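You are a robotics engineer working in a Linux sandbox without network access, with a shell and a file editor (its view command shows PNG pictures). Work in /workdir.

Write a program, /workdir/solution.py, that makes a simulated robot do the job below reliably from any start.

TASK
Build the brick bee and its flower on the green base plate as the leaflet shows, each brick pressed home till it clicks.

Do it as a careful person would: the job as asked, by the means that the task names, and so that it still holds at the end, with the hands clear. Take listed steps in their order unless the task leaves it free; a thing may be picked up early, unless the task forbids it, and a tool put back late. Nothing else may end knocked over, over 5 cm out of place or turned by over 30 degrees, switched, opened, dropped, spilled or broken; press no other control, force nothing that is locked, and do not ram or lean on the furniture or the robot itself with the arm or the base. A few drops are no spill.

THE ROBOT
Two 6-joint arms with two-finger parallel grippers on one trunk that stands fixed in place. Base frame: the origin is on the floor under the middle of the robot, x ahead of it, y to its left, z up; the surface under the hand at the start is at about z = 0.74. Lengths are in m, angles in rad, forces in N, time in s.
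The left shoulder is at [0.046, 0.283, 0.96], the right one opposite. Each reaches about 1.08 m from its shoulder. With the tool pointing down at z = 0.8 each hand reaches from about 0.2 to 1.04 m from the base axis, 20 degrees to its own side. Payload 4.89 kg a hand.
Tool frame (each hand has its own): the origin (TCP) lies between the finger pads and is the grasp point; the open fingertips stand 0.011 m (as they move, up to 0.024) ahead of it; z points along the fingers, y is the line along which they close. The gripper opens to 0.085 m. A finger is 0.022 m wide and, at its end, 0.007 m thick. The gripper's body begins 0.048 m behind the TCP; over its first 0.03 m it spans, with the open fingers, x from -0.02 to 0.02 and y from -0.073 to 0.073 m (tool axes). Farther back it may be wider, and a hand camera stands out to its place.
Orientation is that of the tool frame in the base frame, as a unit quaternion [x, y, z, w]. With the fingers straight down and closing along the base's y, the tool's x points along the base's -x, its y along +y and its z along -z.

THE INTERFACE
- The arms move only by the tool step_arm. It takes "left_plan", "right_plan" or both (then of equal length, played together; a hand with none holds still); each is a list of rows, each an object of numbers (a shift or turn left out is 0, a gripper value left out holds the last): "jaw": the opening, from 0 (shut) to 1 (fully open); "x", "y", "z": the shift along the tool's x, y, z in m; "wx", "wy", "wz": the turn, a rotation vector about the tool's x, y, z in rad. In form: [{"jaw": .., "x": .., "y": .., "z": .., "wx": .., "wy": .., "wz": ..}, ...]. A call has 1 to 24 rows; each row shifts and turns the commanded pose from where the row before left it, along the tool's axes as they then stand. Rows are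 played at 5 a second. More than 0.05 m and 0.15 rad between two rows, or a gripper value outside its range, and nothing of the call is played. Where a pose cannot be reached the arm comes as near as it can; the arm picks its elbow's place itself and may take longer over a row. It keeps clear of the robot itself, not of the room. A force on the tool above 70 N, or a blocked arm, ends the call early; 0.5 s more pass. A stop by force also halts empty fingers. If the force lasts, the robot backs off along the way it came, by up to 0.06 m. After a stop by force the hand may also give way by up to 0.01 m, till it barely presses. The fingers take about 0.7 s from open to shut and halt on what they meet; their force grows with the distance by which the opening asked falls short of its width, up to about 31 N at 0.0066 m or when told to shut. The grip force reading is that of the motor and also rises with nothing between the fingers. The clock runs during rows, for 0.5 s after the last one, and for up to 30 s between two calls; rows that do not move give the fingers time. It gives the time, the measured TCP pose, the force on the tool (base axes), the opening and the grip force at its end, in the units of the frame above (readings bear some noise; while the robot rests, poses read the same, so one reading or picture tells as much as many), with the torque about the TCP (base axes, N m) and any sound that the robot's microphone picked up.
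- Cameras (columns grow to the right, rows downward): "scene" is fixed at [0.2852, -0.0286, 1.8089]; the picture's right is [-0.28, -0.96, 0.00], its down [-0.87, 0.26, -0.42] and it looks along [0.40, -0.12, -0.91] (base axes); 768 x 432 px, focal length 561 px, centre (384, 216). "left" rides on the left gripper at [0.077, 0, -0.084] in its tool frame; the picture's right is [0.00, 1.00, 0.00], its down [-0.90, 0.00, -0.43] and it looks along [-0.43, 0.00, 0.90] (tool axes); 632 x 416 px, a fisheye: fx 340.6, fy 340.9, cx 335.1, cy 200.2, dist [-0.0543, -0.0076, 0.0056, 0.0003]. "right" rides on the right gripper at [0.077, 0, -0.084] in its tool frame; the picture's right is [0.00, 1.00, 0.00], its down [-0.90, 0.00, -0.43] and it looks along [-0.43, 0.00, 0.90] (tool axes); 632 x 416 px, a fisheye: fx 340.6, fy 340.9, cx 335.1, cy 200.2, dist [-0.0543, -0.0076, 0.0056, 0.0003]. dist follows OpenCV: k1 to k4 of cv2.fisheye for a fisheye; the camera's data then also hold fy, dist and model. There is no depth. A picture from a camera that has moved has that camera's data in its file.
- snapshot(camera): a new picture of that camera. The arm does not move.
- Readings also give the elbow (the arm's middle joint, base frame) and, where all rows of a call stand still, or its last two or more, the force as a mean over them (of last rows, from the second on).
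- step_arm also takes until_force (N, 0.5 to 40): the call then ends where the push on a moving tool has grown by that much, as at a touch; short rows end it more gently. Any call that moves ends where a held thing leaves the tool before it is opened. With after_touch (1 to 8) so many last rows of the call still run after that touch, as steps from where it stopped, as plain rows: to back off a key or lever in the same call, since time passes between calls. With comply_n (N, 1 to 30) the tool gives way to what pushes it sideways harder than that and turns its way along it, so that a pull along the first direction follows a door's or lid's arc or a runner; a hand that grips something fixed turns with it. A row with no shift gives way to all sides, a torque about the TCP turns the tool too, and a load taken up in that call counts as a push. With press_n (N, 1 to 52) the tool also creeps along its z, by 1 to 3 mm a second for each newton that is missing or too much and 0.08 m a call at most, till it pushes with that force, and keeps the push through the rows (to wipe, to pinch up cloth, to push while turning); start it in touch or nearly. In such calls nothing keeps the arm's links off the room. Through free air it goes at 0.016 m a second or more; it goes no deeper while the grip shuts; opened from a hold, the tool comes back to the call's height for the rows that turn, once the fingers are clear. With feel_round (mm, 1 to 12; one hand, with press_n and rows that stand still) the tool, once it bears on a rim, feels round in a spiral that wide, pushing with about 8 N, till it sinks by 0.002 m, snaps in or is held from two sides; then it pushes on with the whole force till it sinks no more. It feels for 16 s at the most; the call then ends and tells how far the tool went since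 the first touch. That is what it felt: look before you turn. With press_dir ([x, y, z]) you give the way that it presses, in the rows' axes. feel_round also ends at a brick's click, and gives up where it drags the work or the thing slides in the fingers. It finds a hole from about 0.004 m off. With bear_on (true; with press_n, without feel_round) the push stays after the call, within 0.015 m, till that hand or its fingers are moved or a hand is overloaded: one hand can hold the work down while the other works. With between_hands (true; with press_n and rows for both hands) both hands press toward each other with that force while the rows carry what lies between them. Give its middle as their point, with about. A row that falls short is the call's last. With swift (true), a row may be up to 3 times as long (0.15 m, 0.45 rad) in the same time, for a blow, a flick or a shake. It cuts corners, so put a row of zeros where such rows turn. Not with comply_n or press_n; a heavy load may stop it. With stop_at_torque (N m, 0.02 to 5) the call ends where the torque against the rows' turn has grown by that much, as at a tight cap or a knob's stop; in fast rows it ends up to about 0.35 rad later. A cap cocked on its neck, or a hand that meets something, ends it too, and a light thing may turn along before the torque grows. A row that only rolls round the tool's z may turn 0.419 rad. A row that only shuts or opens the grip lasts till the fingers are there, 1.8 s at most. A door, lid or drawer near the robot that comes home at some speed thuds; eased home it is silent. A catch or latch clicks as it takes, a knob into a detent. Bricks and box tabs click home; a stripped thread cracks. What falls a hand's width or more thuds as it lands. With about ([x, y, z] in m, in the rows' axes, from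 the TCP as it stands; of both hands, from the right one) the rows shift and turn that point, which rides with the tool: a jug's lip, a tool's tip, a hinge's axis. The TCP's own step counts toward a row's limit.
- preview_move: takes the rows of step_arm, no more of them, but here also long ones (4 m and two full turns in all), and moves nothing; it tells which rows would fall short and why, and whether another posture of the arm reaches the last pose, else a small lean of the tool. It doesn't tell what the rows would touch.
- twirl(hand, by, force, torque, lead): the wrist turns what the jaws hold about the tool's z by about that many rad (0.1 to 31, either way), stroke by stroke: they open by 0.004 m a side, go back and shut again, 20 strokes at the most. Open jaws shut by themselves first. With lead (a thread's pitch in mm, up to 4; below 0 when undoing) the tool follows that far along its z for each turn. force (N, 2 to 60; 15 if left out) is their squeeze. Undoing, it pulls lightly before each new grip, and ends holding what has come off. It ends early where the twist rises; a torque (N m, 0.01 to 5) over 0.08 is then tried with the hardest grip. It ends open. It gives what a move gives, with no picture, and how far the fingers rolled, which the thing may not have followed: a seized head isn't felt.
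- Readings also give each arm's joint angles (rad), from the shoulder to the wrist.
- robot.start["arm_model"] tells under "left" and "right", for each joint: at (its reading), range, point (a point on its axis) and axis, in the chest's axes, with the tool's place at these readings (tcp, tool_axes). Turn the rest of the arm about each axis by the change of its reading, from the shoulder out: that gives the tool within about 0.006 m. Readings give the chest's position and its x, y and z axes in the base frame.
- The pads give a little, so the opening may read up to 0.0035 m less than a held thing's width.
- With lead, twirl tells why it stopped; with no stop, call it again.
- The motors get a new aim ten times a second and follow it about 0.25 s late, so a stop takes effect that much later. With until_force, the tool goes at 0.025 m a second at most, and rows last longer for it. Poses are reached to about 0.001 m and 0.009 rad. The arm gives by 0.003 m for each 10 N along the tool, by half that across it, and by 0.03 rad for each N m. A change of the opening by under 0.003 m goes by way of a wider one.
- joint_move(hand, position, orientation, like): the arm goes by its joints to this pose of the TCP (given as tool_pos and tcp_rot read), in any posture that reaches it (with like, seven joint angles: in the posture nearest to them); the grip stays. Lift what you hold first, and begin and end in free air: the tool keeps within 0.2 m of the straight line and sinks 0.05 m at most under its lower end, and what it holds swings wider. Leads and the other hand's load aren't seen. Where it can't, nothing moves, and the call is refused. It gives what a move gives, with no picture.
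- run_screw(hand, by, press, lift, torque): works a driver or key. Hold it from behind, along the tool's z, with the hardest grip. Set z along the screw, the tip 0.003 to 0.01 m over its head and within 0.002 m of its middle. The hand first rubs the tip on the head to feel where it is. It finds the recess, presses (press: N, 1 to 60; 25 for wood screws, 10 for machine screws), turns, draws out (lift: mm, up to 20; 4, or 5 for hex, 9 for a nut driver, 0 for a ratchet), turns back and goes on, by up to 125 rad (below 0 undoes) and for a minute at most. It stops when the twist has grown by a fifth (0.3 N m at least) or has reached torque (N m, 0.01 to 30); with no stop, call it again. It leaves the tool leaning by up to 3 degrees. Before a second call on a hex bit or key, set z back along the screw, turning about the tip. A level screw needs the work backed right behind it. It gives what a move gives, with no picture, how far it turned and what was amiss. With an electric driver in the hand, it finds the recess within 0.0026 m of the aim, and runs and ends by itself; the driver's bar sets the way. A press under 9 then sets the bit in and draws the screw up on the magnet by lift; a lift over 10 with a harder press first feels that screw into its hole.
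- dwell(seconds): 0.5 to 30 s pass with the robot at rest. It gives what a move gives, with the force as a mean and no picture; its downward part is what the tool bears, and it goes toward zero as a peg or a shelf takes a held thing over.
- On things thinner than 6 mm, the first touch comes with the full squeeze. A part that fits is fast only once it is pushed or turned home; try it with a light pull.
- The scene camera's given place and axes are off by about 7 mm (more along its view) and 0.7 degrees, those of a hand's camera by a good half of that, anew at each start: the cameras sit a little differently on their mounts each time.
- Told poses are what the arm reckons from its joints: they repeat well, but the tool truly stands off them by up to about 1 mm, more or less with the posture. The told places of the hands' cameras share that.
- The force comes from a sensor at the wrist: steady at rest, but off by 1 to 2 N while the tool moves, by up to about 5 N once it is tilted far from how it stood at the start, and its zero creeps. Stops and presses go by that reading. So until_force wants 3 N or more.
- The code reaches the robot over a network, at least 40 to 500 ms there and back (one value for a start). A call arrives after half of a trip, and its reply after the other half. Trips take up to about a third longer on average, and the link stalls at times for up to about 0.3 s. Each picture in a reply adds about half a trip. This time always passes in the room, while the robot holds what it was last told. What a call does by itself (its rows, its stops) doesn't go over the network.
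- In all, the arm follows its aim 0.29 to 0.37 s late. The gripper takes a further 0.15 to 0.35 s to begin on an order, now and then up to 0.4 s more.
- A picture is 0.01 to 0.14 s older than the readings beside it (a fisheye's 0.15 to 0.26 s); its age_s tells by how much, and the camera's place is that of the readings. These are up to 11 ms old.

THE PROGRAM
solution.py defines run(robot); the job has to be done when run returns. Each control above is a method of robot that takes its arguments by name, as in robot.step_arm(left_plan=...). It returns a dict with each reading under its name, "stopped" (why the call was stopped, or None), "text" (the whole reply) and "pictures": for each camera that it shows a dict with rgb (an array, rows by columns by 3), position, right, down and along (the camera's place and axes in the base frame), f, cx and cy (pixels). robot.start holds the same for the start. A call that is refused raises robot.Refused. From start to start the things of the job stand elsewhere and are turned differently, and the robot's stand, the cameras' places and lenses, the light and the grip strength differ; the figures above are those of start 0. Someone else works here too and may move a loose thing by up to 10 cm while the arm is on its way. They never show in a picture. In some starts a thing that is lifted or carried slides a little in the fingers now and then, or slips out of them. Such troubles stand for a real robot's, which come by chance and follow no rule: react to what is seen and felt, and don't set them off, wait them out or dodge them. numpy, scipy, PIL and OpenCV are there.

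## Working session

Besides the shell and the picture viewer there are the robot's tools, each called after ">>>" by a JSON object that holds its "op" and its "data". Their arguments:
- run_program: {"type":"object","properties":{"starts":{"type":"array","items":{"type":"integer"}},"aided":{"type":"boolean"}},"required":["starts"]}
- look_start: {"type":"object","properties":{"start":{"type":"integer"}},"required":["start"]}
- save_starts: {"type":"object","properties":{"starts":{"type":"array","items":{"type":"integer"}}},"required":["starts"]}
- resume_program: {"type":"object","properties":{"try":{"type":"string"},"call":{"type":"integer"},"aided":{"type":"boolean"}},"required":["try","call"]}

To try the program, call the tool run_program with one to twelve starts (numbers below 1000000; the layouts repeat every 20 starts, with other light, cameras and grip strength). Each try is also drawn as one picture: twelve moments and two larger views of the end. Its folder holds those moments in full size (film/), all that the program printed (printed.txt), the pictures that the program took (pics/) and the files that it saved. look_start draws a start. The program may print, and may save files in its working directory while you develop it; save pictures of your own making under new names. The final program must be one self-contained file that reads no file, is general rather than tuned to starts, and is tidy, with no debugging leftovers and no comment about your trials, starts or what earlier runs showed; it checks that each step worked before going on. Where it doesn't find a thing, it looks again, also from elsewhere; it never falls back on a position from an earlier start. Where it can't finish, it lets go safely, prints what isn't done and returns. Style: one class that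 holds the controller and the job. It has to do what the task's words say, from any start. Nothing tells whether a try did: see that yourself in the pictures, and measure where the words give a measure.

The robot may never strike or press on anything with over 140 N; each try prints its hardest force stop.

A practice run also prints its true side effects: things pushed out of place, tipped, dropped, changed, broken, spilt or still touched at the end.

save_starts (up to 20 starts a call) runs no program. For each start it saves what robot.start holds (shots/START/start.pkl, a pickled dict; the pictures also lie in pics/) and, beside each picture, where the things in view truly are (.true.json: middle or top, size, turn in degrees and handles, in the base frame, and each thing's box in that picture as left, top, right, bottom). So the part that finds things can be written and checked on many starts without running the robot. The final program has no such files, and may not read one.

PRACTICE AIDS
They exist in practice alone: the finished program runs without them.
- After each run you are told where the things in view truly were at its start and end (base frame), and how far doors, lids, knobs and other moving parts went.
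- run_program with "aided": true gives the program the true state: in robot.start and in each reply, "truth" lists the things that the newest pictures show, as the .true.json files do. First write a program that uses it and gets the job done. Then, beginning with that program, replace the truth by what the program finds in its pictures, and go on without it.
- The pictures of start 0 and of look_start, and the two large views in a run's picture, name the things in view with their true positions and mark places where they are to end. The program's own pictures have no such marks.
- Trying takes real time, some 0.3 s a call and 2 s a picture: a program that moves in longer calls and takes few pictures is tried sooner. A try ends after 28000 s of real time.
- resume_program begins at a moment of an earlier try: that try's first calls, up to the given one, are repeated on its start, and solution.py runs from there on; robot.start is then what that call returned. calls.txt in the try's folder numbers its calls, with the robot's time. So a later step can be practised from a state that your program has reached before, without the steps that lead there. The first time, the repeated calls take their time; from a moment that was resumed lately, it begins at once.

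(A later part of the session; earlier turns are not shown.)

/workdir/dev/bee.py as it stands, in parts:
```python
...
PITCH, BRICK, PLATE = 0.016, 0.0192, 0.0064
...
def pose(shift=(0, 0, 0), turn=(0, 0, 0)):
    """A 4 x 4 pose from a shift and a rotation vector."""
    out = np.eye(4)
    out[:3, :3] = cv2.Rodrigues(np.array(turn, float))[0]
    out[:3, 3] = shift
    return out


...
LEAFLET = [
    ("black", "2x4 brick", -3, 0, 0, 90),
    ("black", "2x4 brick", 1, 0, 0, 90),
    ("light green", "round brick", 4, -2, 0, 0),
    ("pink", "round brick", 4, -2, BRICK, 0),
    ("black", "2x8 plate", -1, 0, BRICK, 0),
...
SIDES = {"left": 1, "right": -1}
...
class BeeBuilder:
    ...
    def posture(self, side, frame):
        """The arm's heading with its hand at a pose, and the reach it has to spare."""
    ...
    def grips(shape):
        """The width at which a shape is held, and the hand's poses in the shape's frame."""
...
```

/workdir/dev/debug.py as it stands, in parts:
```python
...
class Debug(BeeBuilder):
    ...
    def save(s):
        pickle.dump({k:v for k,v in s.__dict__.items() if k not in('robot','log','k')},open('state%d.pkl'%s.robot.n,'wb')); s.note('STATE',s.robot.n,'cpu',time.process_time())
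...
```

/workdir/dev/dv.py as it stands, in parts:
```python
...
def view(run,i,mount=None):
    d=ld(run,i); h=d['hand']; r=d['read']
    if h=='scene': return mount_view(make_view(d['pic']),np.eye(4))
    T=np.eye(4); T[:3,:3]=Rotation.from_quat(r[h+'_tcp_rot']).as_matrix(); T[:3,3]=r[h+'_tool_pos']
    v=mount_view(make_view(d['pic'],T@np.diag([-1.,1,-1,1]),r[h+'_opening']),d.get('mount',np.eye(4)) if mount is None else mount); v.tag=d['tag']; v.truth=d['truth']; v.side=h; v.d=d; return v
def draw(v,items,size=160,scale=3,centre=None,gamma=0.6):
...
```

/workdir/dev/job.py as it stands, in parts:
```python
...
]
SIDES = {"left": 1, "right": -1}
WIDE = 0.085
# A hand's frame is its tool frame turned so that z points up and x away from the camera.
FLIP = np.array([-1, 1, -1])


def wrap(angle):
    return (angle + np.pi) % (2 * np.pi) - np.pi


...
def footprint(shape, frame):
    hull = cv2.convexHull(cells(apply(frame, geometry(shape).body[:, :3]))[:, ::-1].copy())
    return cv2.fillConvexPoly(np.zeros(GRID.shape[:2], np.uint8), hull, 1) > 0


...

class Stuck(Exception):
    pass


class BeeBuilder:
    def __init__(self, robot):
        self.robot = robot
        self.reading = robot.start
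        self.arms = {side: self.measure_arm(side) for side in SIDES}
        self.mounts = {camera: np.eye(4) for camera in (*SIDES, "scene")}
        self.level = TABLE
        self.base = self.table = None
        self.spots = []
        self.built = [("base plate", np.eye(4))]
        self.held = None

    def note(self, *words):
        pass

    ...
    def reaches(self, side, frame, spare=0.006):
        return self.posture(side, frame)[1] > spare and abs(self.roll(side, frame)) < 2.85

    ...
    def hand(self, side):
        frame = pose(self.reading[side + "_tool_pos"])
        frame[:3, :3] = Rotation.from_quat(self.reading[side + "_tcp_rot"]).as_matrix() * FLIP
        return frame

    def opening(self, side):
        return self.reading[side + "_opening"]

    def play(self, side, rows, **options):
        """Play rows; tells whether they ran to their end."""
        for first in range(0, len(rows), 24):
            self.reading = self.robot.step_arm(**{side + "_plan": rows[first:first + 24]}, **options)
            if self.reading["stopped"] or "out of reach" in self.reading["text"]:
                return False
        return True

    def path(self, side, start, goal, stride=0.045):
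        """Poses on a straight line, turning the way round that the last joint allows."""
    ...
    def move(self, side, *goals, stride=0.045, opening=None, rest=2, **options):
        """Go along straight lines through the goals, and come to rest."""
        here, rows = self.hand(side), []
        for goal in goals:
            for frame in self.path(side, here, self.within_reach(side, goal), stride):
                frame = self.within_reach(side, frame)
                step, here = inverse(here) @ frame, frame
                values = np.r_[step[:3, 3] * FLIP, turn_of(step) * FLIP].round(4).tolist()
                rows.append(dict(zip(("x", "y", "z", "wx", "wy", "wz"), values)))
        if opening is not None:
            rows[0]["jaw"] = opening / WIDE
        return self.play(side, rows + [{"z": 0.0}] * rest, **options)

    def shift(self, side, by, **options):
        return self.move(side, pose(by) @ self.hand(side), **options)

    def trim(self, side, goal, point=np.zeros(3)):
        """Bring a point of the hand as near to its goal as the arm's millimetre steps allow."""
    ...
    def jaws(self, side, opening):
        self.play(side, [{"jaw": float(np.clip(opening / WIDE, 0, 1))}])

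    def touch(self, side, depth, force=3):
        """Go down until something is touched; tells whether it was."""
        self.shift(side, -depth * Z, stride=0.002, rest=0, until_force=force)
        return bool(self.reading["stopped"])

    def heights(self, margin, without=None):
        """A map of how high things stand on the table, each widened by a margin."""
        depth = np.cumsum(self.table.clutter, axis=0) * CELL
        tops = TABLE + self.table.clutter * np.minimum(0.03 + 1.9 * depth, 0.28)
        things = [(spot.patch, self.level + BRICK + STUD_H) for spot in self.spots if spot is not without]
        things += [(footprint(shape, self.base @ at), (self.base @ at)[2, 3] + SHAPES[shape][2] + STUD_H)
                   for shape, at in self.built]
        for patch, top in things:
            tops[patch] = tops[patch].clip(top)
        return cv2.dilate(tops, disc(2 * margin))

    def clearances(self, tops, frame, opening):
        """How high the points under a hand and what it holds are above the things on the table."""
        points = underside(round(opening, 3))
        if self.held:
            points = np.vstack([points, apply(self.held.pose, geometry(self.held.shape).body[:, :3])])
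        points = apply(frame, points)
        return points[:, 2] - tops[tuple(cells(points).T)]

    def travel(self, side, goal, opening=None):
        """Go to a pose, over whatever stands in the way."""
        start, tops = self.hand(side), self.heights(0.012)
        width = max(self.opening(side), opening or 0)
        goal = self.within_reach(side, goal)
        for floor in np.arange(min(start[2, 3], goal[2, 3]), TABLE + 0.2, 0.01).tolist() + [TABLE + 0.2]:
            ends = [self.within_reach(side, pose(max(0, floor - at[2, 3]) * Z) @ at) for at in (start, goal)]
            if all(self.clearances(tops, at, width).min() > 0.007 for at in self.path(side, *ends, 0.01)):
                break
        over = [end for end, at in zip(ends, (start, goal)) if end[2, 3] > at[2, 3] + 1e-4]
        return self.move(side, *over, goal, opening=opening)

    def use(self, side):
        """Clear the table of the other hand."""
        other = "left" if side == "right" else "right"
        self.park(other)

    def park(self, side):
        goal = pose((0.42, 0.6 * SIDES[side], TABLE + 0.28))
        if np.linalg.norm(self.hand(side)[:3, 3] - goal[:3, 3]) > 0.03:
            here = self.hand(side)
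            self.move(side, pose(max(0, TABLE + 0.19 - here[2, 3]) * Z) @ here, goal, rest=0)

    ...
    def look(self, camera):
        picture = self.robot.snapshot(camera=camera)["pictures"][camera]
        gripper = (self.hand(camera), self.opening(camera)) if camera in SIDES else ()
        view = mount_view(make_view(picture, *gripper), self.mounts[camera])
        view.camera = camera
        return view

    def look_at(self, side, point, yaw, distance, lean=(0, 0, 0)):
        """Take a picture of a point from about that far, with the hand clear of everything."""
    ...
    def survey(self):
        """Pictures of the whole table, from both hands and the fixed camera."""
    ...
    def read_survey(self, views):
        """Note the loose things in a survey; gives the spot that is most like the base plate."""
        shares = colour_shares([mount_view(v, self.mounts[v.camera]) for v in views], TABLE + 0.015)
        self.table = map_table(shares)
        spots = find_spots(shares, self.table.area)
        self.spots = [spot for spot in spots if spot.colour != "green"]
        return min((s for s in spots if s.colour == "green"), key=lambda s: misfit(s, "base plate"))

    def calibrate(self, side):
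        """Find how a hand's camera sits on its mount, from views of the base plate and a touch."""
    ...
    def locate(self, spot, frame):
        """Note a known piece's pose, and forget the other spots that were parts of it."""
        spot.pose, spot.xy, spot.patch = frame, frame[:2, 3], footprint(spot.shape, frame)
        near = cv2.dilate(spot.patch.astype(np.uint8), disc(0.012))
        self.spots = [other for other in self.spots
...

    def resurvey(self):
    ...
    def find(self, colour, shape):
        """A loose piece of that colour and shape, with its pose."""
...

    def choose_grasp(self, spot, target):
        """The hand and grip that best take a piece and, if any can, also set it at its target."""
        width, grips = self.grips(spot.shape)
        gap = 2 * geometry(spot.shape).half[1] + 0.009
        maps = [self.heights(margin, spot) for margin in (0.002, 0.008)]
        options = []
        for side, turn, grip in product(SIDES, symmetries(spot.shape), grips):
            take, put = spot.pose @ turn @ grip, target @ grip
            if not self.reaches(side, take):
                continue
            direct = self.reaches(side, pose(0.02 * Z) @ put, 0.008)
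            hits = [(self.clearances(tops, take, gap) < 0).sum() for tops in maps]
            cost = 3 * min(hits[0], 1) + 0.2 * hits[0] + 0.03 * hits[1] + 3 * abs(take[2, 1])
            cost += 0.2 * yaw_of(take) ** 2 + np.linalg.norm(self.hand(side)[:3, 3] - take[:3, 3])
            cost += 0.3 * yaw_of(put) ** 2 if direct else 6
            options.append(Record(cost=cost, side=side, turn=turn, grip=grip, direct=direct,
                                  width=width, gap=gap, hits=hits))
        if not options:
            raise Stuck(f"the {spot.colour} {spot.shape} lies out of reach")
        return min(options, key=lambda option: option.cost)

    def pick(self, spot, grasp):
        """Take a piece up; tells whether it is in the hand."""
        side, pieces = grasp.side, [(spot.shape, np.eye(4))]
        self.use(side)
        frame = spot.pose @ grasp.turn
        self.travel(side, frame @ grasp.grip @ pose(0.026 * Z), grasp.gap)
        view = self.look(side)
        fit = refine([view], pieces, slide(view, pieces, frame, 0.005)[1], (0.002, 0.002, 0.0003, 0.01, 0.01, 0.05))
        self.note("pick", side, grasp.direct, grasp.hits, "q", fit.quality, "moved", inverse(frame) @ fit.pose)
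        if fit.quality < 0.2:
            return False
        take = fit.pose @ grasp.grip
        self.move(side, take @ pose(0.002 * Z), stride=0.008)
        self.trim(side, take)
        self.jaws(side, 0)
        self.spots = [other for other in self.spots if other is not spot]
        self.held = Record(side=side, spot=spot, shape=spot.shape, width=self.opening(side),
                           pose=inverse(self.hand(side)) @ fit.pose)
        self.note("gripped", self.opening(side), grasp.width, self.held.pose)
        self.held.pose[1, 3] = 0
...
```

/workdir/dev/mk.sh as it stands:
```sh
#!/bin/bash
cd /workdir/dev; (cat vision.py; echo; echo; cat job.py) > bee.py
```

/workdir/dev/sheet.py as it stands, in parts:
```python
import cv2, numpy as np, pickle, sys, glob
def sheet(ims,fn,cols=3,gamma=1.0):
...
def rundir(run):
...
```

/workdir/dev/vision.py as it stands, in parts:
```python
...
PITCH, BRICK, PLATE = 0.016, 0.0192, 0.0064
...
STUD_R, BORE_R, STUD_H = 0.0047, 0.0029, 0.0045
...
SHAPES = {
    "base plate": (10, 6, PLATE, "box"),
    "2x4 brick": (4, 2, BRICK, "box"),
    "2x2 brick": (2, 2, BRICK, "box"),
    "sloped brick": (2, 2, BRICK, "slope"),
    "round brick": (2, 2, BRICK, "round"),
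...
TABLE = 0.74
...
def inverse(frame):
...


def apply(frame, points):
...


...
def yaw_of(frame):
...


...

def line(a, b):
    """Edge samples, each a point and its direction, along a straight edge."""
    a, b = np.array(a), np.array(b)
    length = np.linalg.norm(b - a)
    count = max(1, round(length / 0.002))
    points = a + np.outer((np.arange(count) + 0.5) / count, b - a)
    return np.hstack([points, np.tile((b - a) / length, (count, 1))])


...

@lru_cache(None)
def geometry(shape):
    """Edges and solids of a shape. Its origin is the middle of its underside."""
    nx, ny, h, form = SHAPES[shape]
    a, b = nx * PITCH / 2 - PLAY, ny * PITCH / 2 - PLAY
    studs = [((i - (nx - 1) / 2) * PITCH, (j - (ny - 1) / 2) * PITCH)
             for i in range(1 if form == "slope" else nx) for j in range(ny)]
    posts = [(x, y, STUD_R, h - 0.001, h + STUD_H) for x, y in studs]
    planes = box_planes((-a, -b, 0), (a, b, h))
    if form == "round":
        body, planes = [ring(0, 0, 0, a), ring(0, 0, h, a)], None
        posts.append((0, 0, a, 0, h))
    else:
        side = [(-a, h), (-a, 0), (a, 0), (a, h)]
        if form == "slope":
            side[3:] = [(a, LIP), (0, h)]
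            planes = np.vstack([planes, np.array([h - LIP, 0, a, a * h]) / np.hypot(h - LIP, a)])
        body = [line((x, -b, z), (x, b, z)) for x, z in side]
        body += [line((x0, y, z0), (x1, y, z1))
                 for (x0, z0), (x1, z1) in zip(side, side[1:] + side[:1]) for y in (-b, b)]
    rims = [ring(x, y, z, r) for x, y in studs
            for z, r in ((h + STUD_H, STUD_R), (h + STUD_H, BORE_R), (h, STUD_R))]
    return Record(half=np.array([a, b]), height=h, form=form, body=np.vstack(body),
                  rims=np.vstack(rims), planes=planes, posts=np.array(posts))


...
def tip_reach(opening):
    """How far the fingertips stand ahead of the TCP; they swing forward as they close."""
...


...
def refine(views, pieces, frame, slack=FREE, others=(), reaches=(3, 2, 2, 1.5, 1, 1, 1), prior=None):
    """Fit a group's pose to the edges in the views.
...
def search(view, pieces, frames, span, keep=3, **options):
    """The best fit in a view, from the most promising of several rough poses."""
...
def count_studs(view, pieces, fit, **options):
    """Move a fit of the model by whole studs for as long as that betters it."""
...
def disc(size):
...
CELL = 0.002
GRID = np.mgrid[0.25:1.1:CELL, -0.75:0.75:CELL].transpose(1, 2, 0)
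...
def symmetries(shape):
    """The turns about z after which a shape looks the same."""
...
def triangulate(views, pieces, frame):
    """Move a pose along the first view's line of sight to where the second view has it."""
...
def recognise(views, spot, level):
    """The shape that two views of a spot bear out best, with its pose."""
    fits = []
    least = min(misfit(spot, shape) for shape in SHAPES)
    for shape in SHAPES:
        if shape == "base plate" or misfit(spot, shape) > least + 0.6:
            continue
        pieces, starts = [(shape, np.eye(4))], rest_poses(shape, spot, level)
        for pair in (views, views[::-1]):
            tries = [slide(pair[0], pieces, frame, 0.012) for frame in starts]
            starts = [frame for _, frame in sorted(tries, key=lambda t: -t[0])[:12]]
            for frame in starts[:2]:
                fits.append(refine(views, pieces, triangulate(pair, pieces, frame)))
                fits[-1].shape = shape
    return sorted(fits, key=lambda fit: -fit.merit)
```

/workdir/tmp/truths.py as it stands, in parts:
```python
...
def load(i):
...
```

```bash
cd /workdir/dev; awk '/^===== 7 /{p=1} p' ../runs/011_start6/log.txt | cut -c1-130 | head -40; python3 - <<'EOF'
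from dv import *
import glob
n=len(glob.glob('../runs/011_start6/snap*'))
ims=[]
for i in range(n-4,n):
    v=view((11,6),i); sh,p=v.d['held']
    ims.append(draw(v,[([(sh,I)],v.hand@p,())],size=300,scale=2))
sheet(ims,'../tmp/a.png',2)
EOF
```

```text
===== 7 black 2x2 brick
   #204 t398.1 r n20 [0.4213, -0.6001, 1.0201] F [0.7, -0.5, 0.1] o 0.0387   
   #205 t401.9 l n14 [0.7621, 0.4456, 0.8062] F [0.1, 0.8, 0.1] o 0.0403   
   #206 snap 71
pick left True [np.int64(0), np.int64(0)] q 0.6401 moved <0.22 -0.19 -0.33 | -0.1 -0.2 -0.3>
   #207 t404.4 l n6 [0.7621, 0.4461, 0.7826] F [0.2, 1.3, 0.8] o 0.0403   
   #208 t405.9 l n3 [0.7621, 0.4459, 0.7805] F [0.6, 1.4, 0.3] o 0.0403   
   #209 t407.4 l n1 [0.7621, 0.4459, 0.7805] F [0.8, 1.5, 1.2] o 0.0317   
gripped 0.0317 0.0317 <-0.05 -0.40 -31.90 | -0.1 -0.0 0.0>
   #210 t409.1 l n4 [0.762, 0.4461, 0.8149] F [0.5, 1.5, 0.1] o 0.0317   
   #211 snap 72
held q 0.57 <-0.31 0.14 -0.19 | -0.0 -0.0 -0.0> free 0.5695 <0.21 -0.14 -1.20 | -0.8 0.3 -0.3>
   #212 t415.2 l n24 [0.678, 0.0666, 0.846] F [0.5, 1.4, 1.2] o 0.0317   
   #213 t416.8 l n3 [0.6778, 0.0666, 0.8433] F [0.4, 0.9, 0.6] o 0.0317   
   #214 snap 73
held q 0.1042 <-0.20 -0.03 -0.01 | -0.0 0.0 -1.0> free 0.1011 <-0.06 -0.22 -0.44 | -0.4 0.5 -1.6>
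model q 0.4264 <0.19 0.59 -0.36 | -0.0 0.0 -0.1>
   #215 t419.1 l n5 [0.677, 0.0666, 0.8196] F [0.9, 0.4, 0.6] o 0.0317   
   #216 snap 74
held q 0.1066 <-0.13 0.05 -0.01 | 0.0 -0.0 -0.5> free 0.128 <-0.98 0.38 0.82 | 1.0 0.4 -0.1>
model q 0.4398 <-0.07 0.04 0.49 | 0.0 -0.0 0.1>
   #217 t421.1 l n3 [0.677, 0.0666, 0.8196] F [0.7, 0.7, 0.4] o 0.0317   
STATE 217 cpu 45.99
OFF before <-0.18 0.49 6.79 | 0.2 -0.1 -0.1>
   #218 t422.8 l n5 [0.677, 0.0665, 0.8167] F [0.5, 1.2, 1.7] o 0.0317 {'until_force': 3} stopped in row 5 (left hand): the force 
OFF touch <0.01 0.48 3.88 | 0.2 -0.3 -0.1>
   #219 t425.7 l n10 [0.6773, 0.0665, 0.8165] F [-2.7, 2.5, 16.2] o 0.0317 {'press_n': 15}  
OFF 15 <0.07 0.65 3.68 | -0.1 -0.4 -0.2> None
   #220 t428.6 l n10 [0.6777, 0.0664, 0.8162] F [-4.9, 3.6, 24.4] o 0.0317 {'press_n': 25}  
OFF 25 <0.09 1.13 3.38 | 0.1 -0.2 -0.1> None
   #221 snap 75
held q 0.1142 <-0.07 -0.02 -0.04 | -0.0 0.0 -0.3> free 0.1069 <0.00 -0.12 -0.62 | -0.3 0.9 -0.6>
model q 0.4296 <-0.04 0.32 -0.06 | -0.0 -0.0 -0.1>
OFF seen <0.07 0.75 3.41 | 0.1 -0.2 -0.3>
   #222 t431.0 l n1 [0.6779, 0.0664, 0.8151] F [1.1, 0.8, 0.6] o 0.0387   
   #223 t432.7 l n4 [0.677, 0.0666, 0.8296] F [0.0, 1.0, 0.0] o 0.0387   
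   #224 t434.2 l n1 [0.6772, 0.0666, 0.8323] F [-0.1, 1.1, 5.7] o 0.007   
   #225 t435.4 l n16 [0.6773, 0.0666, 0.8325] F [0.4, 0.6, 1.0] o 0.0077 {'until_force': 3} stopped in row 2 (left hand): the forc
   #226 t438.4 l n10 [0.6778, 0.0662, 0.832] F [-5.1, 4.3, 35.8] o 0.0077 {'press_n': 35}  
TIPS 35 3.189 None
```

View /workdir/tmp/a.png

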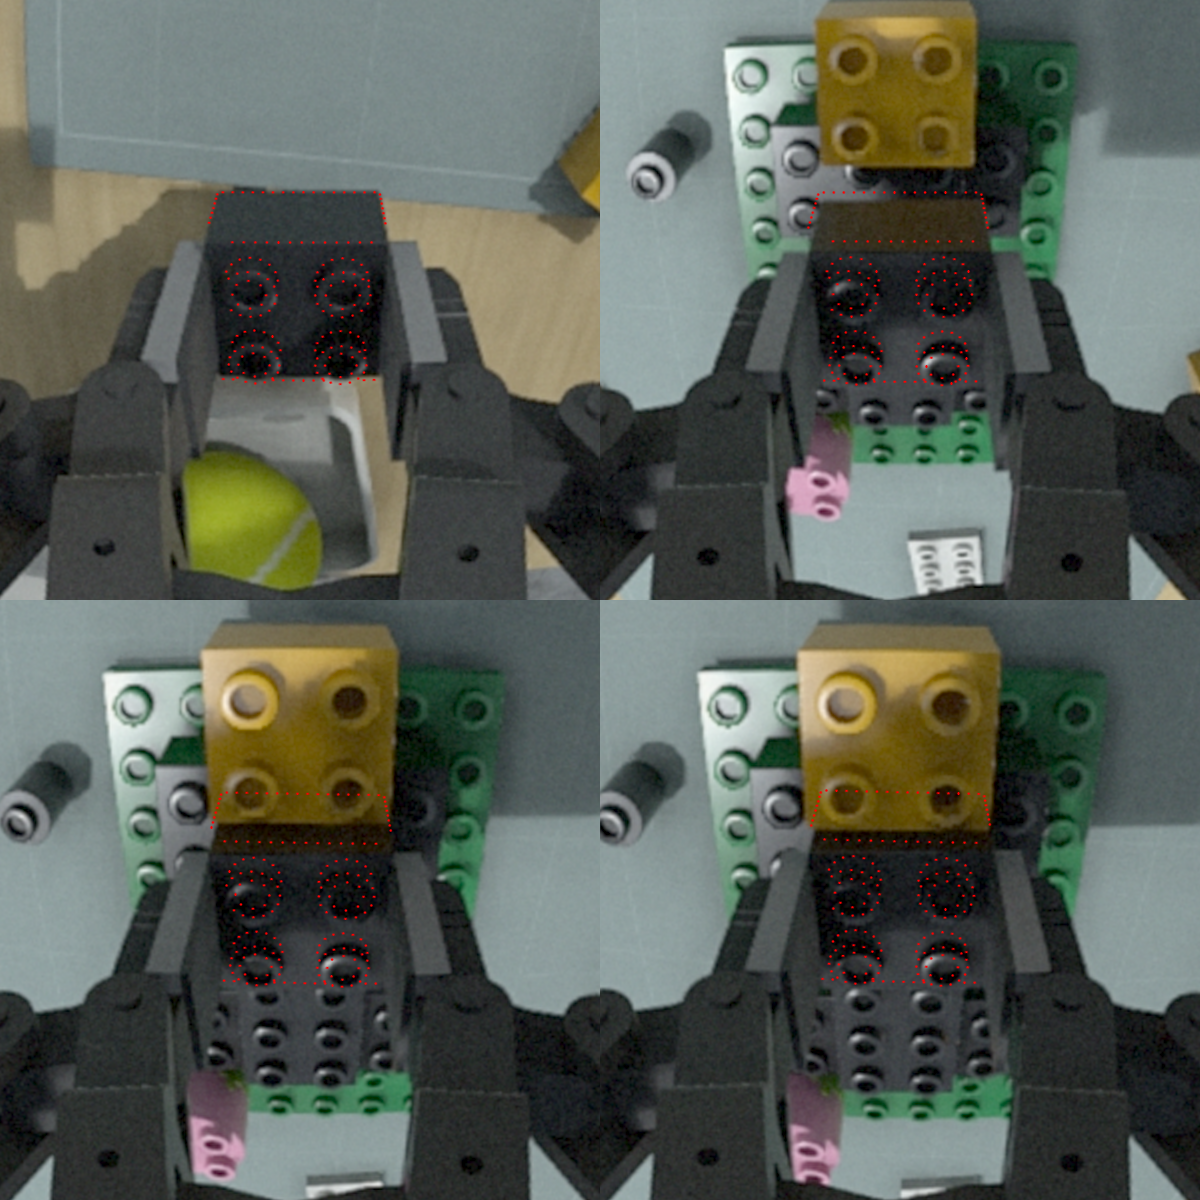

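>>> {"op": "save_starts", "data": {"starts": [21,24,33,44,64,34,54,20]}}

```text
shots/21: start.pkl, pics/000_scene.true.json, pics/000_right.true.json, pics/000_left.true.json
shots/24: start.pkl, pics/000_scene.true.json, pics/000_right.true.json, pics/000_left.true.json
shots/33: start.pkl, pics/000_scene.true.json, pics/000_right.true.json, pics/000_left.true.json
shots/44: start.pkl, pics/000_scene.true.json, pics/000_right.true.json, pics/000_left.true.json
shots/64: start.pkl, pics/000_scene.true.json, pics/000_right.true.json, pics/000_left.true.json
shots/34: start.pkl, pics/000_scene.true.json, pics/000_right.true.json, pics/000_left.true.json
shots/54: start.pkl, pics/000_scene.true.json, pics/000_right.true.json, pics/000_left.true.json
shots/20: start.pkl, pics/000_scene.true.json, pics/000_right.true.json, pics/000_left.true.json
```

```bash
cd /workdir/dev; cat > t6.py <<'EOF'
from bee import *
import pickle, json, glob, os
np.set_printoptions(precision=0,suppress=True,linewidth=170)
for s in sorted(int(d) for d in os.listdir('../shots')):
    st=pickle.load(open(f'../shots/{s}/start.pkl','rb'))
    b=BeeBuilder(Record(start=st))
    th=json.load(open(f'../shots/{s}/pics/000_scene.true.json'))['things']
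    p=[t for t in th if 'base plate' in t['name']]
    if not p: print(s,'noplate'); continue
    p=p[0]; out=[]
    for flip in (0,np.pi):
        base=pose((*p['centre'][:2],0.749),(np.radians(p['yaw'])+flip)*Z); sp=[]
        for c,sh,u,v,h,t in LEAFLET:
            at=pose((u*PITCH,v*PITCH,PLATE+h),np.radians(t)*Z)
            sp.append([b.posture(side,pose(0.01*Z)@base@at@b.grips(sh)[1][0])[1] for side in SIDES])
        sp=np.array(sp)*1e3; out.append((sp.max(1).min(),*sp.min(0)))
    parts=[max(b.posture(side,pose(np.add(t['centre'],(0,0,0.02))))[1] for side in SIDES)*1e3 for t in th]
    print(s,p['centre'],p['yaw'],np.array(out).ravel(),'parts',np.sort(parts)[:3])
EOF
python3 t6.py
```

```text
0 [0.8, -0.114, 0.754] -103.0 [ 80. -19.  80.  57. -20.  57.] parts [34. 35. 48.]
1 [0.851, 0.139, 0.754] -16.0 [ 15.  15. -79.  17.  17. -91.] parts [ 18.  86. 106.]
2 [0.629, -0.11, 0.754] -89.0 [239. 109. 239. 214.  96. 214.] parts [159. 165. 223.]
3 [0.747, -0.08, 0.754] 173.0 [ 99.  14.  99. 117.  -0. 117.] parts [122. 148. 160.]
4 [0.833, -0.016, 0.754] -153.0 [ -5.  -5. -16. -16. -30. -16.] parts [ 53.  74. 108.]
5 [0.595, -0.067, 0.754] -51.0 [255. 138. 255. 256. 133. 252.] parts [ 99. 148. 149.]
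6 [0.682, 0.029, 0.754] -89.0 [154. 154. 114. 163. 148.  91.] parts [ 78. 182. 192.]
7 [0.733, 0.005, 0.754] 114.0 [120.  76.  82. 109.  94. 109.] parts [ 56.  83. 112.]
8 [0.745, -0.144, 0.754] 109.0 [145. -22. 145. 163.  -6. 163.] parts [104. 160. 188.]
9 [0.651, -0.095, 0.754] 34.0 [180.  88. 180. 182. 116. 182.] parts [195. 253. 281.]
10 [0.679, -0.11, 0.754] -89.0 [196.  73. 196. 171.  61. 171.] parts [ 86. 135. 142.]
11 [0.758, -0.049, 0.754] -51.0 [106.  27. 106. 113.  18. 109.] parts [129. 136. 183.]
12 [0.74, -0.052, 0.754] -89.0 [123.  61. 114. 102.  52.  89.] parts [ 34.  87. 109.]
13 [0.785, 0.118, 0.754] -95.0 [109. 109. -27. 111. 111. -49.] parts [17. 23. 23.]
14 [0.707, -0.114, 0.754] 117.0 [173.  22. 173. 183.  34. 183.] parts [114. 211. 254.]
15 [0.796, -0.063, 0.754] -89.0 [72. 10. 72. 47.  1. 46.] parts [ 19.  59. 108.]
16 [0.629, -0.111, 0.754] -89.0 [239. 108. 239. 215.  95. 215.] parts [157. 190. 205.]
17 [0.743, -0.03, 0.754] 86.0 [103.  68.  72. 110.  73.  96.] parts [112. 120. 140.]
18 [0.629, -0.11, 0.754] -89.0 [239. 109. 239. 214.  96. 214.] parts [131. 203. 205.]
19 [0.729, -0.061, 0.754] -89.0 [128.  65. 128. 107.  56. 103.] parts [ 57.  95. 123.]
20 [0.8, -0.114, 0.754] -103.0 [ 80. -19.  80.  56. -20.  56.] parts [33. 35. 47.]
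21 [0.851, 0.139, 0.754] -16.0 [ 15.  15. -79.  17.  17. -91.] parts [ 18.  86. 106.]
24 [0.833, -0.016, 0.754] -153.0 [ -5.  -5. -16. -15. -29. -15.] parts [ 53.  75. 108.]
33 [0.785, 0.118, 0.754] -95.0 [109. 109. -27. 111. 111. -49.] parts [17. 23. 23.]
34 [0.707, -0.114, 0.754] 117.0 [173.  22. 173. 183.  35. 183.] parts [115. 211. 254.]
44 [0.833, -0.016, 0.754] -153.0 [ -5.  -5. -16. -16. -29. -16.] parts [ 53.  75. 108.]
54 [0.707, -0.114, 0.754] 117.0 [173.  22. 173. 184.  34. 184.] parts [114. 212. 254.]
64 [0.833, -0.016, 0.754] -153.0 [ -5.  -5. -16. -16. -29. -16.] parts [ 53.  75. 108.]
```

```bash
cd /workdir; for s in 2 4 5 6; do grep -h "^examine" runs/011_start$s/log.txt | cut -c1-150; echo; done
```

```text
examine black [78.00 36.00] -> black 2x4 brick 0.6929 463.5 <464.29 -186.68 748.90 | 0.2 -0.4 93.6> [('2x6 plate', 178)]
examine black [48.51 40.46] -> black 2x2 brick 0.738 307.8 <670.09 152.31 748.65 | 0.5 -0.5 67.4> [('2x4 brick', 217)]
examine black [45.84 43.01] -> black 2x2 brick 0.578 215.1 <681.11 -487.05 749.57 | -0.0 0.4 41.6> [('round brick', 141)]
examine black [74.01 48.78] -> black 2x4 brick 0.7488 526.1 <767.77 142.56 749.36 | 0.3 -0.2 175.8> [('2x2 brick', 188)]

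examine black [72.26 42.25] -> black 2x4 brick 0.5994 383.5 <704.60 -331.14 748.66 | 0.2 -0.2 107.6> [('2x2 brick', 172)]

examine black [72.84 44.37] -> black 2x4 brick 0.7208 500.4 <747.00 -55.46 749.33 | 0.2 -0.2 163.2> [('2x2 brick', 265)]

examine black [77.67 40.32] -> black 2x4 brick 0.6949 464.7 <587.01 148.55 748.29 | 0.1 -0.4 77.3> [('2x6 plate', 134)]
examine black [46.00 44.00] -> black 2x2 brick 0.5587 214.8 <762.36 446.06 748.92 | 0.6 -0.1 6.2> [('sloped brick', 155)]
examine black [44.00 40.00] -> black 2x2 brick 0.5755 223.2 <773.34 -275.24 748.68 | 0.0 -0.4 9.7> [('2x4 brick', 139)]
examine black [73.45 38.75] -> black 2x4 brick 0.6338 392.4 <508.21 -352.66 747.69 | 0.4 -13.7 134.8> [('2x6 plate', 42)]
examine light green [36.00 32.00] -> light green round brick 0.7152 242.8 <503.79 -249.54 744.61 | 2.1 -17.6 6.9> [('2x2 brick', 156)]
examine pink [38.00 36.00] -> pink round brick 0.6887 233.7 <766.47 -187.22 749.06 | 0.2 -0.2 66.4> [('2x2 brick', 166)]
examine black [132.70 36.44] -> black 2x8 plate 0.6625 777.4 <782.00 302.96 748.81 | 0.7 0.1 7.5> [('2x6 plate', 521)]
examine yellow [34.00 32.00] -> yellow 2x2 plate 0.7461 287 <542.25 45.70 748.48 | -0.2 -0.3 -4.3> [('2x2 brick', 262)]
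examine yellow [37.67 36.99] -> yellow 2x2 brick 0.7404 293.1 <729.24 -352.04 748.45 | -0.2 -0.3 30.9> [('2x4 brick', 206)]
```

```bash
cd /workdir/dev; python3 - <<'EOF'
s=open('job.py').read()
s=s.replace('''class Stuck(Exception):
    pass


''','').replace('Stuck(','RuntimeError(')
s=s.replace('''FLIP = np.array([-1, 1, -1])
''','''FLIP = np.array([-1, 1, -1])
STILL = {"z": 0.0}
SPIRAL = np.r_[0, np.linspace(0.001, 0.0028, 17) * np.exp(np.arange(17) * 0.25j * np.pi), 0]
WIGGLE = [STILL] * 4 + [{"x": step.real, "y": step.imag} for step in np.diff(SPIRAL.round(4)).tolist()]
''')
s=s.replace('''        self.held = None

    def note''','''        self.held = None
        self.clicked = False

    def note''')
s=s.replace('''            if self.reading["stopped"] or "out of''','''            self.clicked |= "click" in str(self.reading.get("heard"))
            if self.reading["stopped"] or "out of''')
s=s.replace('''        for goal in goals:
            for frame in self.path''','''        for goal in goals:
            rows += [STILL] * bool(rows)
            for frame in self.path''')
s=s.replace('rows + [{"z": 0.0}] * rest','rows + [STILL] * rest')
s=s.replace('''    def heights(self, margin''','''    def press(self, side, force, rows=(STILL,) * 8):
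        down = -self.hand(side)[2, :3] * FLIP
        self.play(side, list(rows), press_n=float(np.clip(force, 1, 52)), press_dir=down.round(4).tolist())

    def heights(self, margin''')
s=s.replace('''        things = [(spot.patch, self.level + BRICK + STUD_H) for spot in self.spots if spot is not without]
        things += [(footprint(shape, self.base @ at), (self.base @ at)[2, 3] + SHAPES[shape][2] + STUD_H)
                   for shape, at in self.built]
''','''        things = [(spot.patch, top_of(spot.shape, spot.pose) if spot.shape else self.level + BRICK + STUD_H)
                  for spot in self.spots if spot is not without]
        things += [(footprint(shape, self.base @ at), top_of(shape, self.base @ at)) for shape, at in self.built]
''')
s=s.replace('''@lru_cache(None)
def underside''','''def top_of(shape, frame):
    solid = geometry(shape)
    return apply(frame, np.vstack([solid.body, solid.rims])[:, :3])[:, 2].max()


@lru_cache(None)
def underside''')
s=s.replace('''        width = max(self.opening(side), opening or 0)
''','''        widths = np.linspace(self.opening(side), opening or 0, 3 if opening else 1)
''')
s=s.replace('''            if all(self.clearances(tops, at, width).min() > 0.007 for at in self.path(side, *ends, 0.01)):
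''','''            way = product(self.path(side, *ends, 0.01), widths)
            if all(self.clearances(tops, at, width).min() > 0.007 for at, width in way):
''')
a=s.index('    def choose_grasp(self')
s=s[:a]+'''    def choose_grasp(self, spot, target):
        """The hand and grip that best take a piece and, if any can, also set it at its target."""
        width, grips = self.grips(spot.shape)
        maps = [self.heights(margin, spot) for margin in (0.002, 0.008)]
        options = []
        for side, turn, grip in product(SIDES, symmetries(spot.shape), grips):
            take, put = spot.pose @ turn @ grip, target @ grip
            if not self.reaches(side, take):
                continue
            direct = self.reaches(side, pose(0.01 * Z) @ put, 0.008)
            hits = [int((self.clearances(tops, take, width + ROOM) < 0).sum()) for tops in maps]
            cost = 3 * min(hits[0], 1) + 0.2 * hits[0] + 0.03 * hits[1] + 3 * abs(take[2, 1])
            cost += 0.2 * yaw_of(take) ** 2 + np.linalg.norm(self.hand(side)[:3, 3] - take[:3, 3])
            cost += 0.3 * yaw_of(put) ** 2 if direct else 10
            options.append(Record(cost=cost, side=side, turn=turn, grip=grip, direct=direct,
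                                  width=width, hits=hits))
        if not options:
            raise RuntimeError(f"the {spot.colour} {spot.shape} lies out of reach")
        return min(options, key=lambda option: option.cost)

    def pick(self, spot, grasp):
        """Take a piece up; tells whether it is in the hand."""
        side, pieces = grasp.side, [(spot.shape, np.eye(4))]
        self.use(side)
        frame = spot.pose @ grasp.turn
        above = frame @ grasp.grip @ pose(0.026 * Z)
        self.travel(side, above, grasp.width + ROOM)
        view = self.look(side)
        slack = (0.002, 0.002, 0.0003, 0.01, 0.01, 0.05)
        fit = count_studs(view, pieces, search(view, pieces, [frame], 0.005, slack=slack), slack=slack)
        self.note("pick", side, grasp.direct, grasp.hits, "q", fit.quality, "moved", inverse(frame) @ fit.pose)
        if fit.quality < 0.3 or distance(fit.pose, frame) > 0.006:
            return False
        take = fit.pose @ grasp.grip
        if self.move(side, take @ pose(0.02 * Z), take @ pose(0.002 * Z), stride=0.005, until_force=6):
            self.trim(side, take)
            self.jaws(side, 0)
        self.note("gripped", self.opening(side), grasp.width, inverse(self.hand(side)) @ fit.pose)
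        if abs(self.opening(side) - grasp.width) > 0.0025:
            self.jaws(side, max(self.opening(side), grasp.width) + 0.004)
            self.move(side, above, stride=0.015)
            return False
        self.spots = [other for other in self.spots if other is not spot]
        self.held = Record(side=side, spot=spot, shape=spot.shape, width=self.opening(side),
                           pose=inverse(self.hand(side)) @ fit.pose)
        self.held.pose[1, 3] = 0
        self.shift(side, 0.035 * Z, stride=0.02)
        return self.holding() and self.sight_held(self.look(side))

    def holding(self):
        """Whether the piece is still between the fingers."""
        if self.held and self.opening(self.held.side) < self.held.width - 0.004:
            self.note("SLIPPED", self.hand(self.held.side))
            self.held = None
        return self.held is not None

    def sight_held(self, view):
        """Measure how the piece sits in the fingers; tells whether it was seen."""
        held, pieces = self.held, [(self.held.shape, np.eye(4))]
        frame = view.hand @ held.pose
        fit = refine([view], pieces, frame, (0.001, 0.001, 0.0003, 0.004, 0.004, 0.03))
        slid = refine([view], pieces, fit.pose, (0.002, 0.002, 0.002, 0.05, 0.05, 0.05))
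        if slid.quality < 0.5:
            frames = [view.hand @ pose(drop * Z) @ held.pose @ pose(turn=pitch * Y)
                      for drop in np.arange(-0.008, 0.007, 0.002) for pitch in np.arange(-0.21, 0.22, 0.07)]
            wide = search(view, pieces, frames, 0.008, keep=5, slack=(0.002, 0.002, 0.002, 0.01, 0.05, 0.05))
            slid = max(slid, wide, key=lambda other: other.merit)
        self.note("held q", fit.quality, inverse(frame) @ fit.pose, "free", slid.quality, inverse(frame) @ slid.pose,
                  "SLID" * bool(slid.quality > fit.quality + 0.05))
        if slid.quality > fit.quality + 0.05:
            fit = slid
        if fit.quality > 0.3:
            held.pose = inverse(view.hand) @ fit.pose
        return fit.quality > 0.3

    def release(self):
        side = self.held.side
        self.jaws(side, self.opening(side) + ROOM)
        self.held = None
        self.move(side, self.hand(side) @ pose(0.026 * Z), stride=0.015)

    def set_down(self):
        """Put the held piece on a free place on the mat that both hands reach."""
        held, side = self.held, self.held.side
        free = self.table.mat & (self.heights(0.002) <= TABLE)
        room = cv2.distanceTransform(free.astype(np.uint8), cv2.DIST_L2, 5)[::4, ::4].ravel() * CELL
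        places = GRID[::4, ::4].reshape(-1, 2)
        cost = 0.03 * np.linalg.norm(places - self.hand(side)[:2, 3], axis=1) - room.clip(0, 0.08)
        frames = (pose((*xy, self.level), yaw_of(held.pose) * Z) for xy in places[cost.argsort()])
        frame = next(at for at in frames if all(self.reaches(s, at, 0.03) for s in SIDES))
        self.travel(side, pose(0.006 * Z) @ frame @ inverse(held.pose))
        self.touch(side, 0.012)
        if self.holding():
            self.release()
            self.locate(held.spot, frame)

    # Building

    def sight_model(self, view):
        """Measure where the model stands; tells whether it was seen about where it was."""
        options = dict(slack=(0.005, 0.005, 0.001, 0.0005, 0.0005, 0.1),
                       others=[(self.held.shape, view.hand @ self.held.pose)] if self.held else [])
        fit = search(view, self.built, [self.base], 0.005, **options)
        if fit.quality < 0.6:
            frames = [self.base @ pose(turn=yaw * Z) for yaw in np.arange(-0.1, 0.11, 0.02)]
            fit = count_studs(view, self.built, search(view, self.built, frames, 0.01, **options), **options)
        self.note("model q", fit.quality, inverse(self.base) @ fit.pose)
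        if fit.quality > 0.4:
            self.base = pose(fit.pose[:3, 3], yaw_of(fit.pose) * Z)
        return fit.quality > 0.4

    def sight_both(self):
        """Measure the held piece and the model in one picture; tells whether both were seen."""
        if not self.holding():
            return False
        view = self.look(self.held.side)
        return self.sight_held(view) and self.sight_model(view)

    def seat(self, side, forces, wiggle):
        """Press with these forces in turn until a click is heard, then ease off."""
        zero = self.reading[side + "_contact_force"][2]
        self.clicked = False
        self.touch(side, 0.01)
        presses = [(force, [STILL] * 8) for force in forces]
        if wiggle:
            presses += [(5, WIGGLE), (forces[-1] + 4, [STILL] * 10)]
        for force, rows in presses:
            if not self.clicked:
                self.press(side, zero + force, rows)
        self.press(side, zero + 2, [STILL] * 6)
        return self.clicked

    def place(self, at):
        """Set the held piece on its studs and press it home; tells whether it clicked."""
        side, held = self.held.side, self.held
        beside = [other for shape, other in self.built if top_of(shape, other) > at[2, 3] + PLATE]
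        aside = min((at[:3, 3] - other[:3, 3] for other in beside), key=np.linalg.norm, default=0 * Z) * (X + Y)
        aside *= 0.002 / max(np.linalg.norm(aside), 1e-6)

        def goal(height, shift=0):
            return self.base @ pose(shift + (STUD_H + height) * Z) @ at @ inverse(held.pose)

        self.travel(side, goal(0.025, aside))
        if not self.sight_both():
            return False
        self.move(side, goal(0.021, aside), goal(0.003, aside), stride=0.005, until_force=6)
        for _ in range(3):
            if not self.sight_both():
                return False
            self.trim(side, goal(0.002), held.pose[:3, 3])
            self.note("OFF", inverse(self.base @ at) @ self.hand(side) @ held.pose)
            self.save()
            if self.seat(side, PUSHES[min(SHAPES[held.shape][0], 4)], wiggle=True):
                self.release()
                return True
            if not self.sight_both():
                return False
            frame = self.hand(side) @ held.pose
            self.note("NO CLICK", inverse(self.base @ at) @ frame)
            if distance(frame, self.base @ at) < 0.0028:
                self.release()
                if self.thumb(side, held.shape, at):
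                    return True
                self.locate(held.spot, frame)
                return False
            self.move(side, goal(0.003))
        return False

    def thumb(self, side, shape, at):
        """Press a piece that sits on its studs home with the shut fingertips."""
        solid = geometry(shape)
        above = self.hand(side)
        above[:3, 3] = apply(self.base @ at, np.r_[solid.posts[:solid.studs, :2].mean(0), solid.height])
        self.move(side, pose((STUD_H + tip_reach(0) + 0.006) * Z) @ above, opening=0)
        return self.seat(side, (36, 50), wiggle=False)

    def prepare(self):
        views = self.survey()
        plate = self.read_survey(views)
        self.base = pose((*plate.xy, TABLE + 0.006), plate.yaw * Z)
        for side in sorted(SIDES, key=lambda side: -self.posture(side, self.base)[1]):
            self.calibrate(side)
        self.read_survey(views)
        self.base = max((self.base @ turn for turn in symmetries("base plate")), key=self.spare_reach)

    def spare_reach(self, base):
        """The reach that is left at the farthest piece, with the base plate at a pose."""
        return min(max(self.posture(side, pose(0.04 * Z) @ base @ at)[1] for side in SIDES) for _, _, at in PLAN)

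    def draw_near(self):
        """Slide the base plate a little nearer if the hands would not reach every piece."""
        if self.spare_reach(self.base) > 0.011:
            return
        loose = cv2.dilate(np.any([spot.patch for spot in self.spots], axis=0).astype(np.uint8), disc(0.03))

        def cost(way):
            base = pose(way) @ self.base
            crowding = loose[footprint("base plate", base)].mean()
            return 10 * max(0, 0.018 - self.spare_reach(base)) + 0.3 * crowding + np.linalg.norm(way)

        way = min((length * np.array([np.cos(angle), np.sin(angle), 0]) for length in (0.01, 0.02, 0.03)
                   for angle in np.radians(np.arange(90, 271, 15))), key=cost)
        shape, at = max(self.built, key=lambda piece: top_of(*piece))
        top = pose(np.r_[(self.base @ at)[:2, 3], top_of(shape, self.base @ at) + tip_reach(0) + 0.006],
                   (wrap(4 * yaw_of(self.base)) / 4) * Z)
        side = max(SIDES, key=lambda s: self.posture(s, top)[1])
        self.note("DRAW", way * 1e3)
        self.use(side)
        self.travel(side, top, 0.001)
        self.touch(side, 0.012)
        self.press(side, 8)
        self.shift(side, way, stride=0.003, press_n=8)
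        self.press(side, 2, [STILL] * 4)
        self.base = pose(way) @ self.base
        self.sight_model(self.look_at(side, self.base[:3, 3], 0, 0.19))

    def add(self, colour, shape, at):
        """One go at bringing a piece to its place; tells whether it is home."""
        self.draw_near()
        spot = self.find(colour, shape)
        grasp = self.choose_grasp(spot, self.base @ at)
        picked = self.pick(spot, grasp)
        if picked and grasp.direct and self.place(at):
            return True
        if self.holding():
            self.set_down()
        if not picked or grasp.direct:
            self.note("TROUBLE")
            spot.shape = None
            self.resurvey()
        return False

    def build(self):
        if self.base is None:
            self.prepare()
        for colour, shape, at in PLAN[len(self.built) - 1:]:
            self.note("=====", len(self.built), colour, shape)
            self.save()
            if not any(self.add(colour, shape, at) for _ in range(4)):
                raise RuntimeError(f"the {colour} {shape} does not go on")
            self.built.append((shape, at))
        print("done")
        for side in SIDES:
            self.park(side)


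def run(robot):
    BeeBuilder(robot).build()
'''
s=s.replace('''SIDES = {"left": 1, "right": -1}
WIDE = 0.085
''','''PLAN = [(colour, shape, pose((u * PITCH, v * PITCH, PLATE + height), np.radians(turn) * Z))
        for colour, shape, u, v, height, turn in LEAFLET]
# The pushes in N with which a piece is pressed home, by its length in studs.
PUSHES = {1: (12,), 2: (18,), 4: (18, 31)}
SIDES = {"left": 1, "right": -1}
WIDE, ROOM = 0.085, 0.007
''')
open('job.py','w').write(s)

s=open('vision.py').read()
s=s.replace('''def line(a, b):''','''def distance(a, b):
    return np.linalg.norm(a[:3, 3] - b[:3, 3])


def line(a, b):''')
s=s.replace("rims=np.vstack(rims), planes=planes, posts=np.array(posts))","rims=np.vstack(rims), planes=planes, posts=np.array(posts), studs=len(studs))")
s=s.replace('''                fits.append(refine(views, pieces, triangulate(pair, pieces, frame)))
                fits[-1].shape = shape
''','''                fit = refine(views, pieces, triangulate(pair, pieces, frame))
                foot = apply(fit.pose, geometry(shape).body[:, :3])[:, 2].min()
                fit.shape = shape
                fit.merit *= 1 if TABLE - 0.0025 < foot < level + 0.0025 else 0.7
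                fits.append(fit)
''')
open('vision.py','w').write(s)
EOF
./mk.sh; python3 -c "import bee"; cat > ../solution.py <<'EOF'
import sys; sys.path.insert(0,'/workdir/dev')
from debug import *
def run(robot):
    try: Debug(robot).build()
    except RuntimeError as e: print(e)
EOF
cat > lg.sh <<'EOF'
#!/bin/bash
# summary of a run's logs
for d in /workdir/runs/$1_*; do echo "--- $(basename $d) $(grep -c '^=====' $d/log.txt) $(tail -1 $d/printed.txt | cut -c1-100)"; awk '/^=====/{st=$2} /SLID|SLIP|NO CLICK|TROUBLE|DRAW|WARN/{print st": "$0} /n22 .*press_n/{print st": wiggle"}' $d/log.txt | cut -c1-170; done
EOF
chmod +x lg.sh
```

```text
(no output)
```

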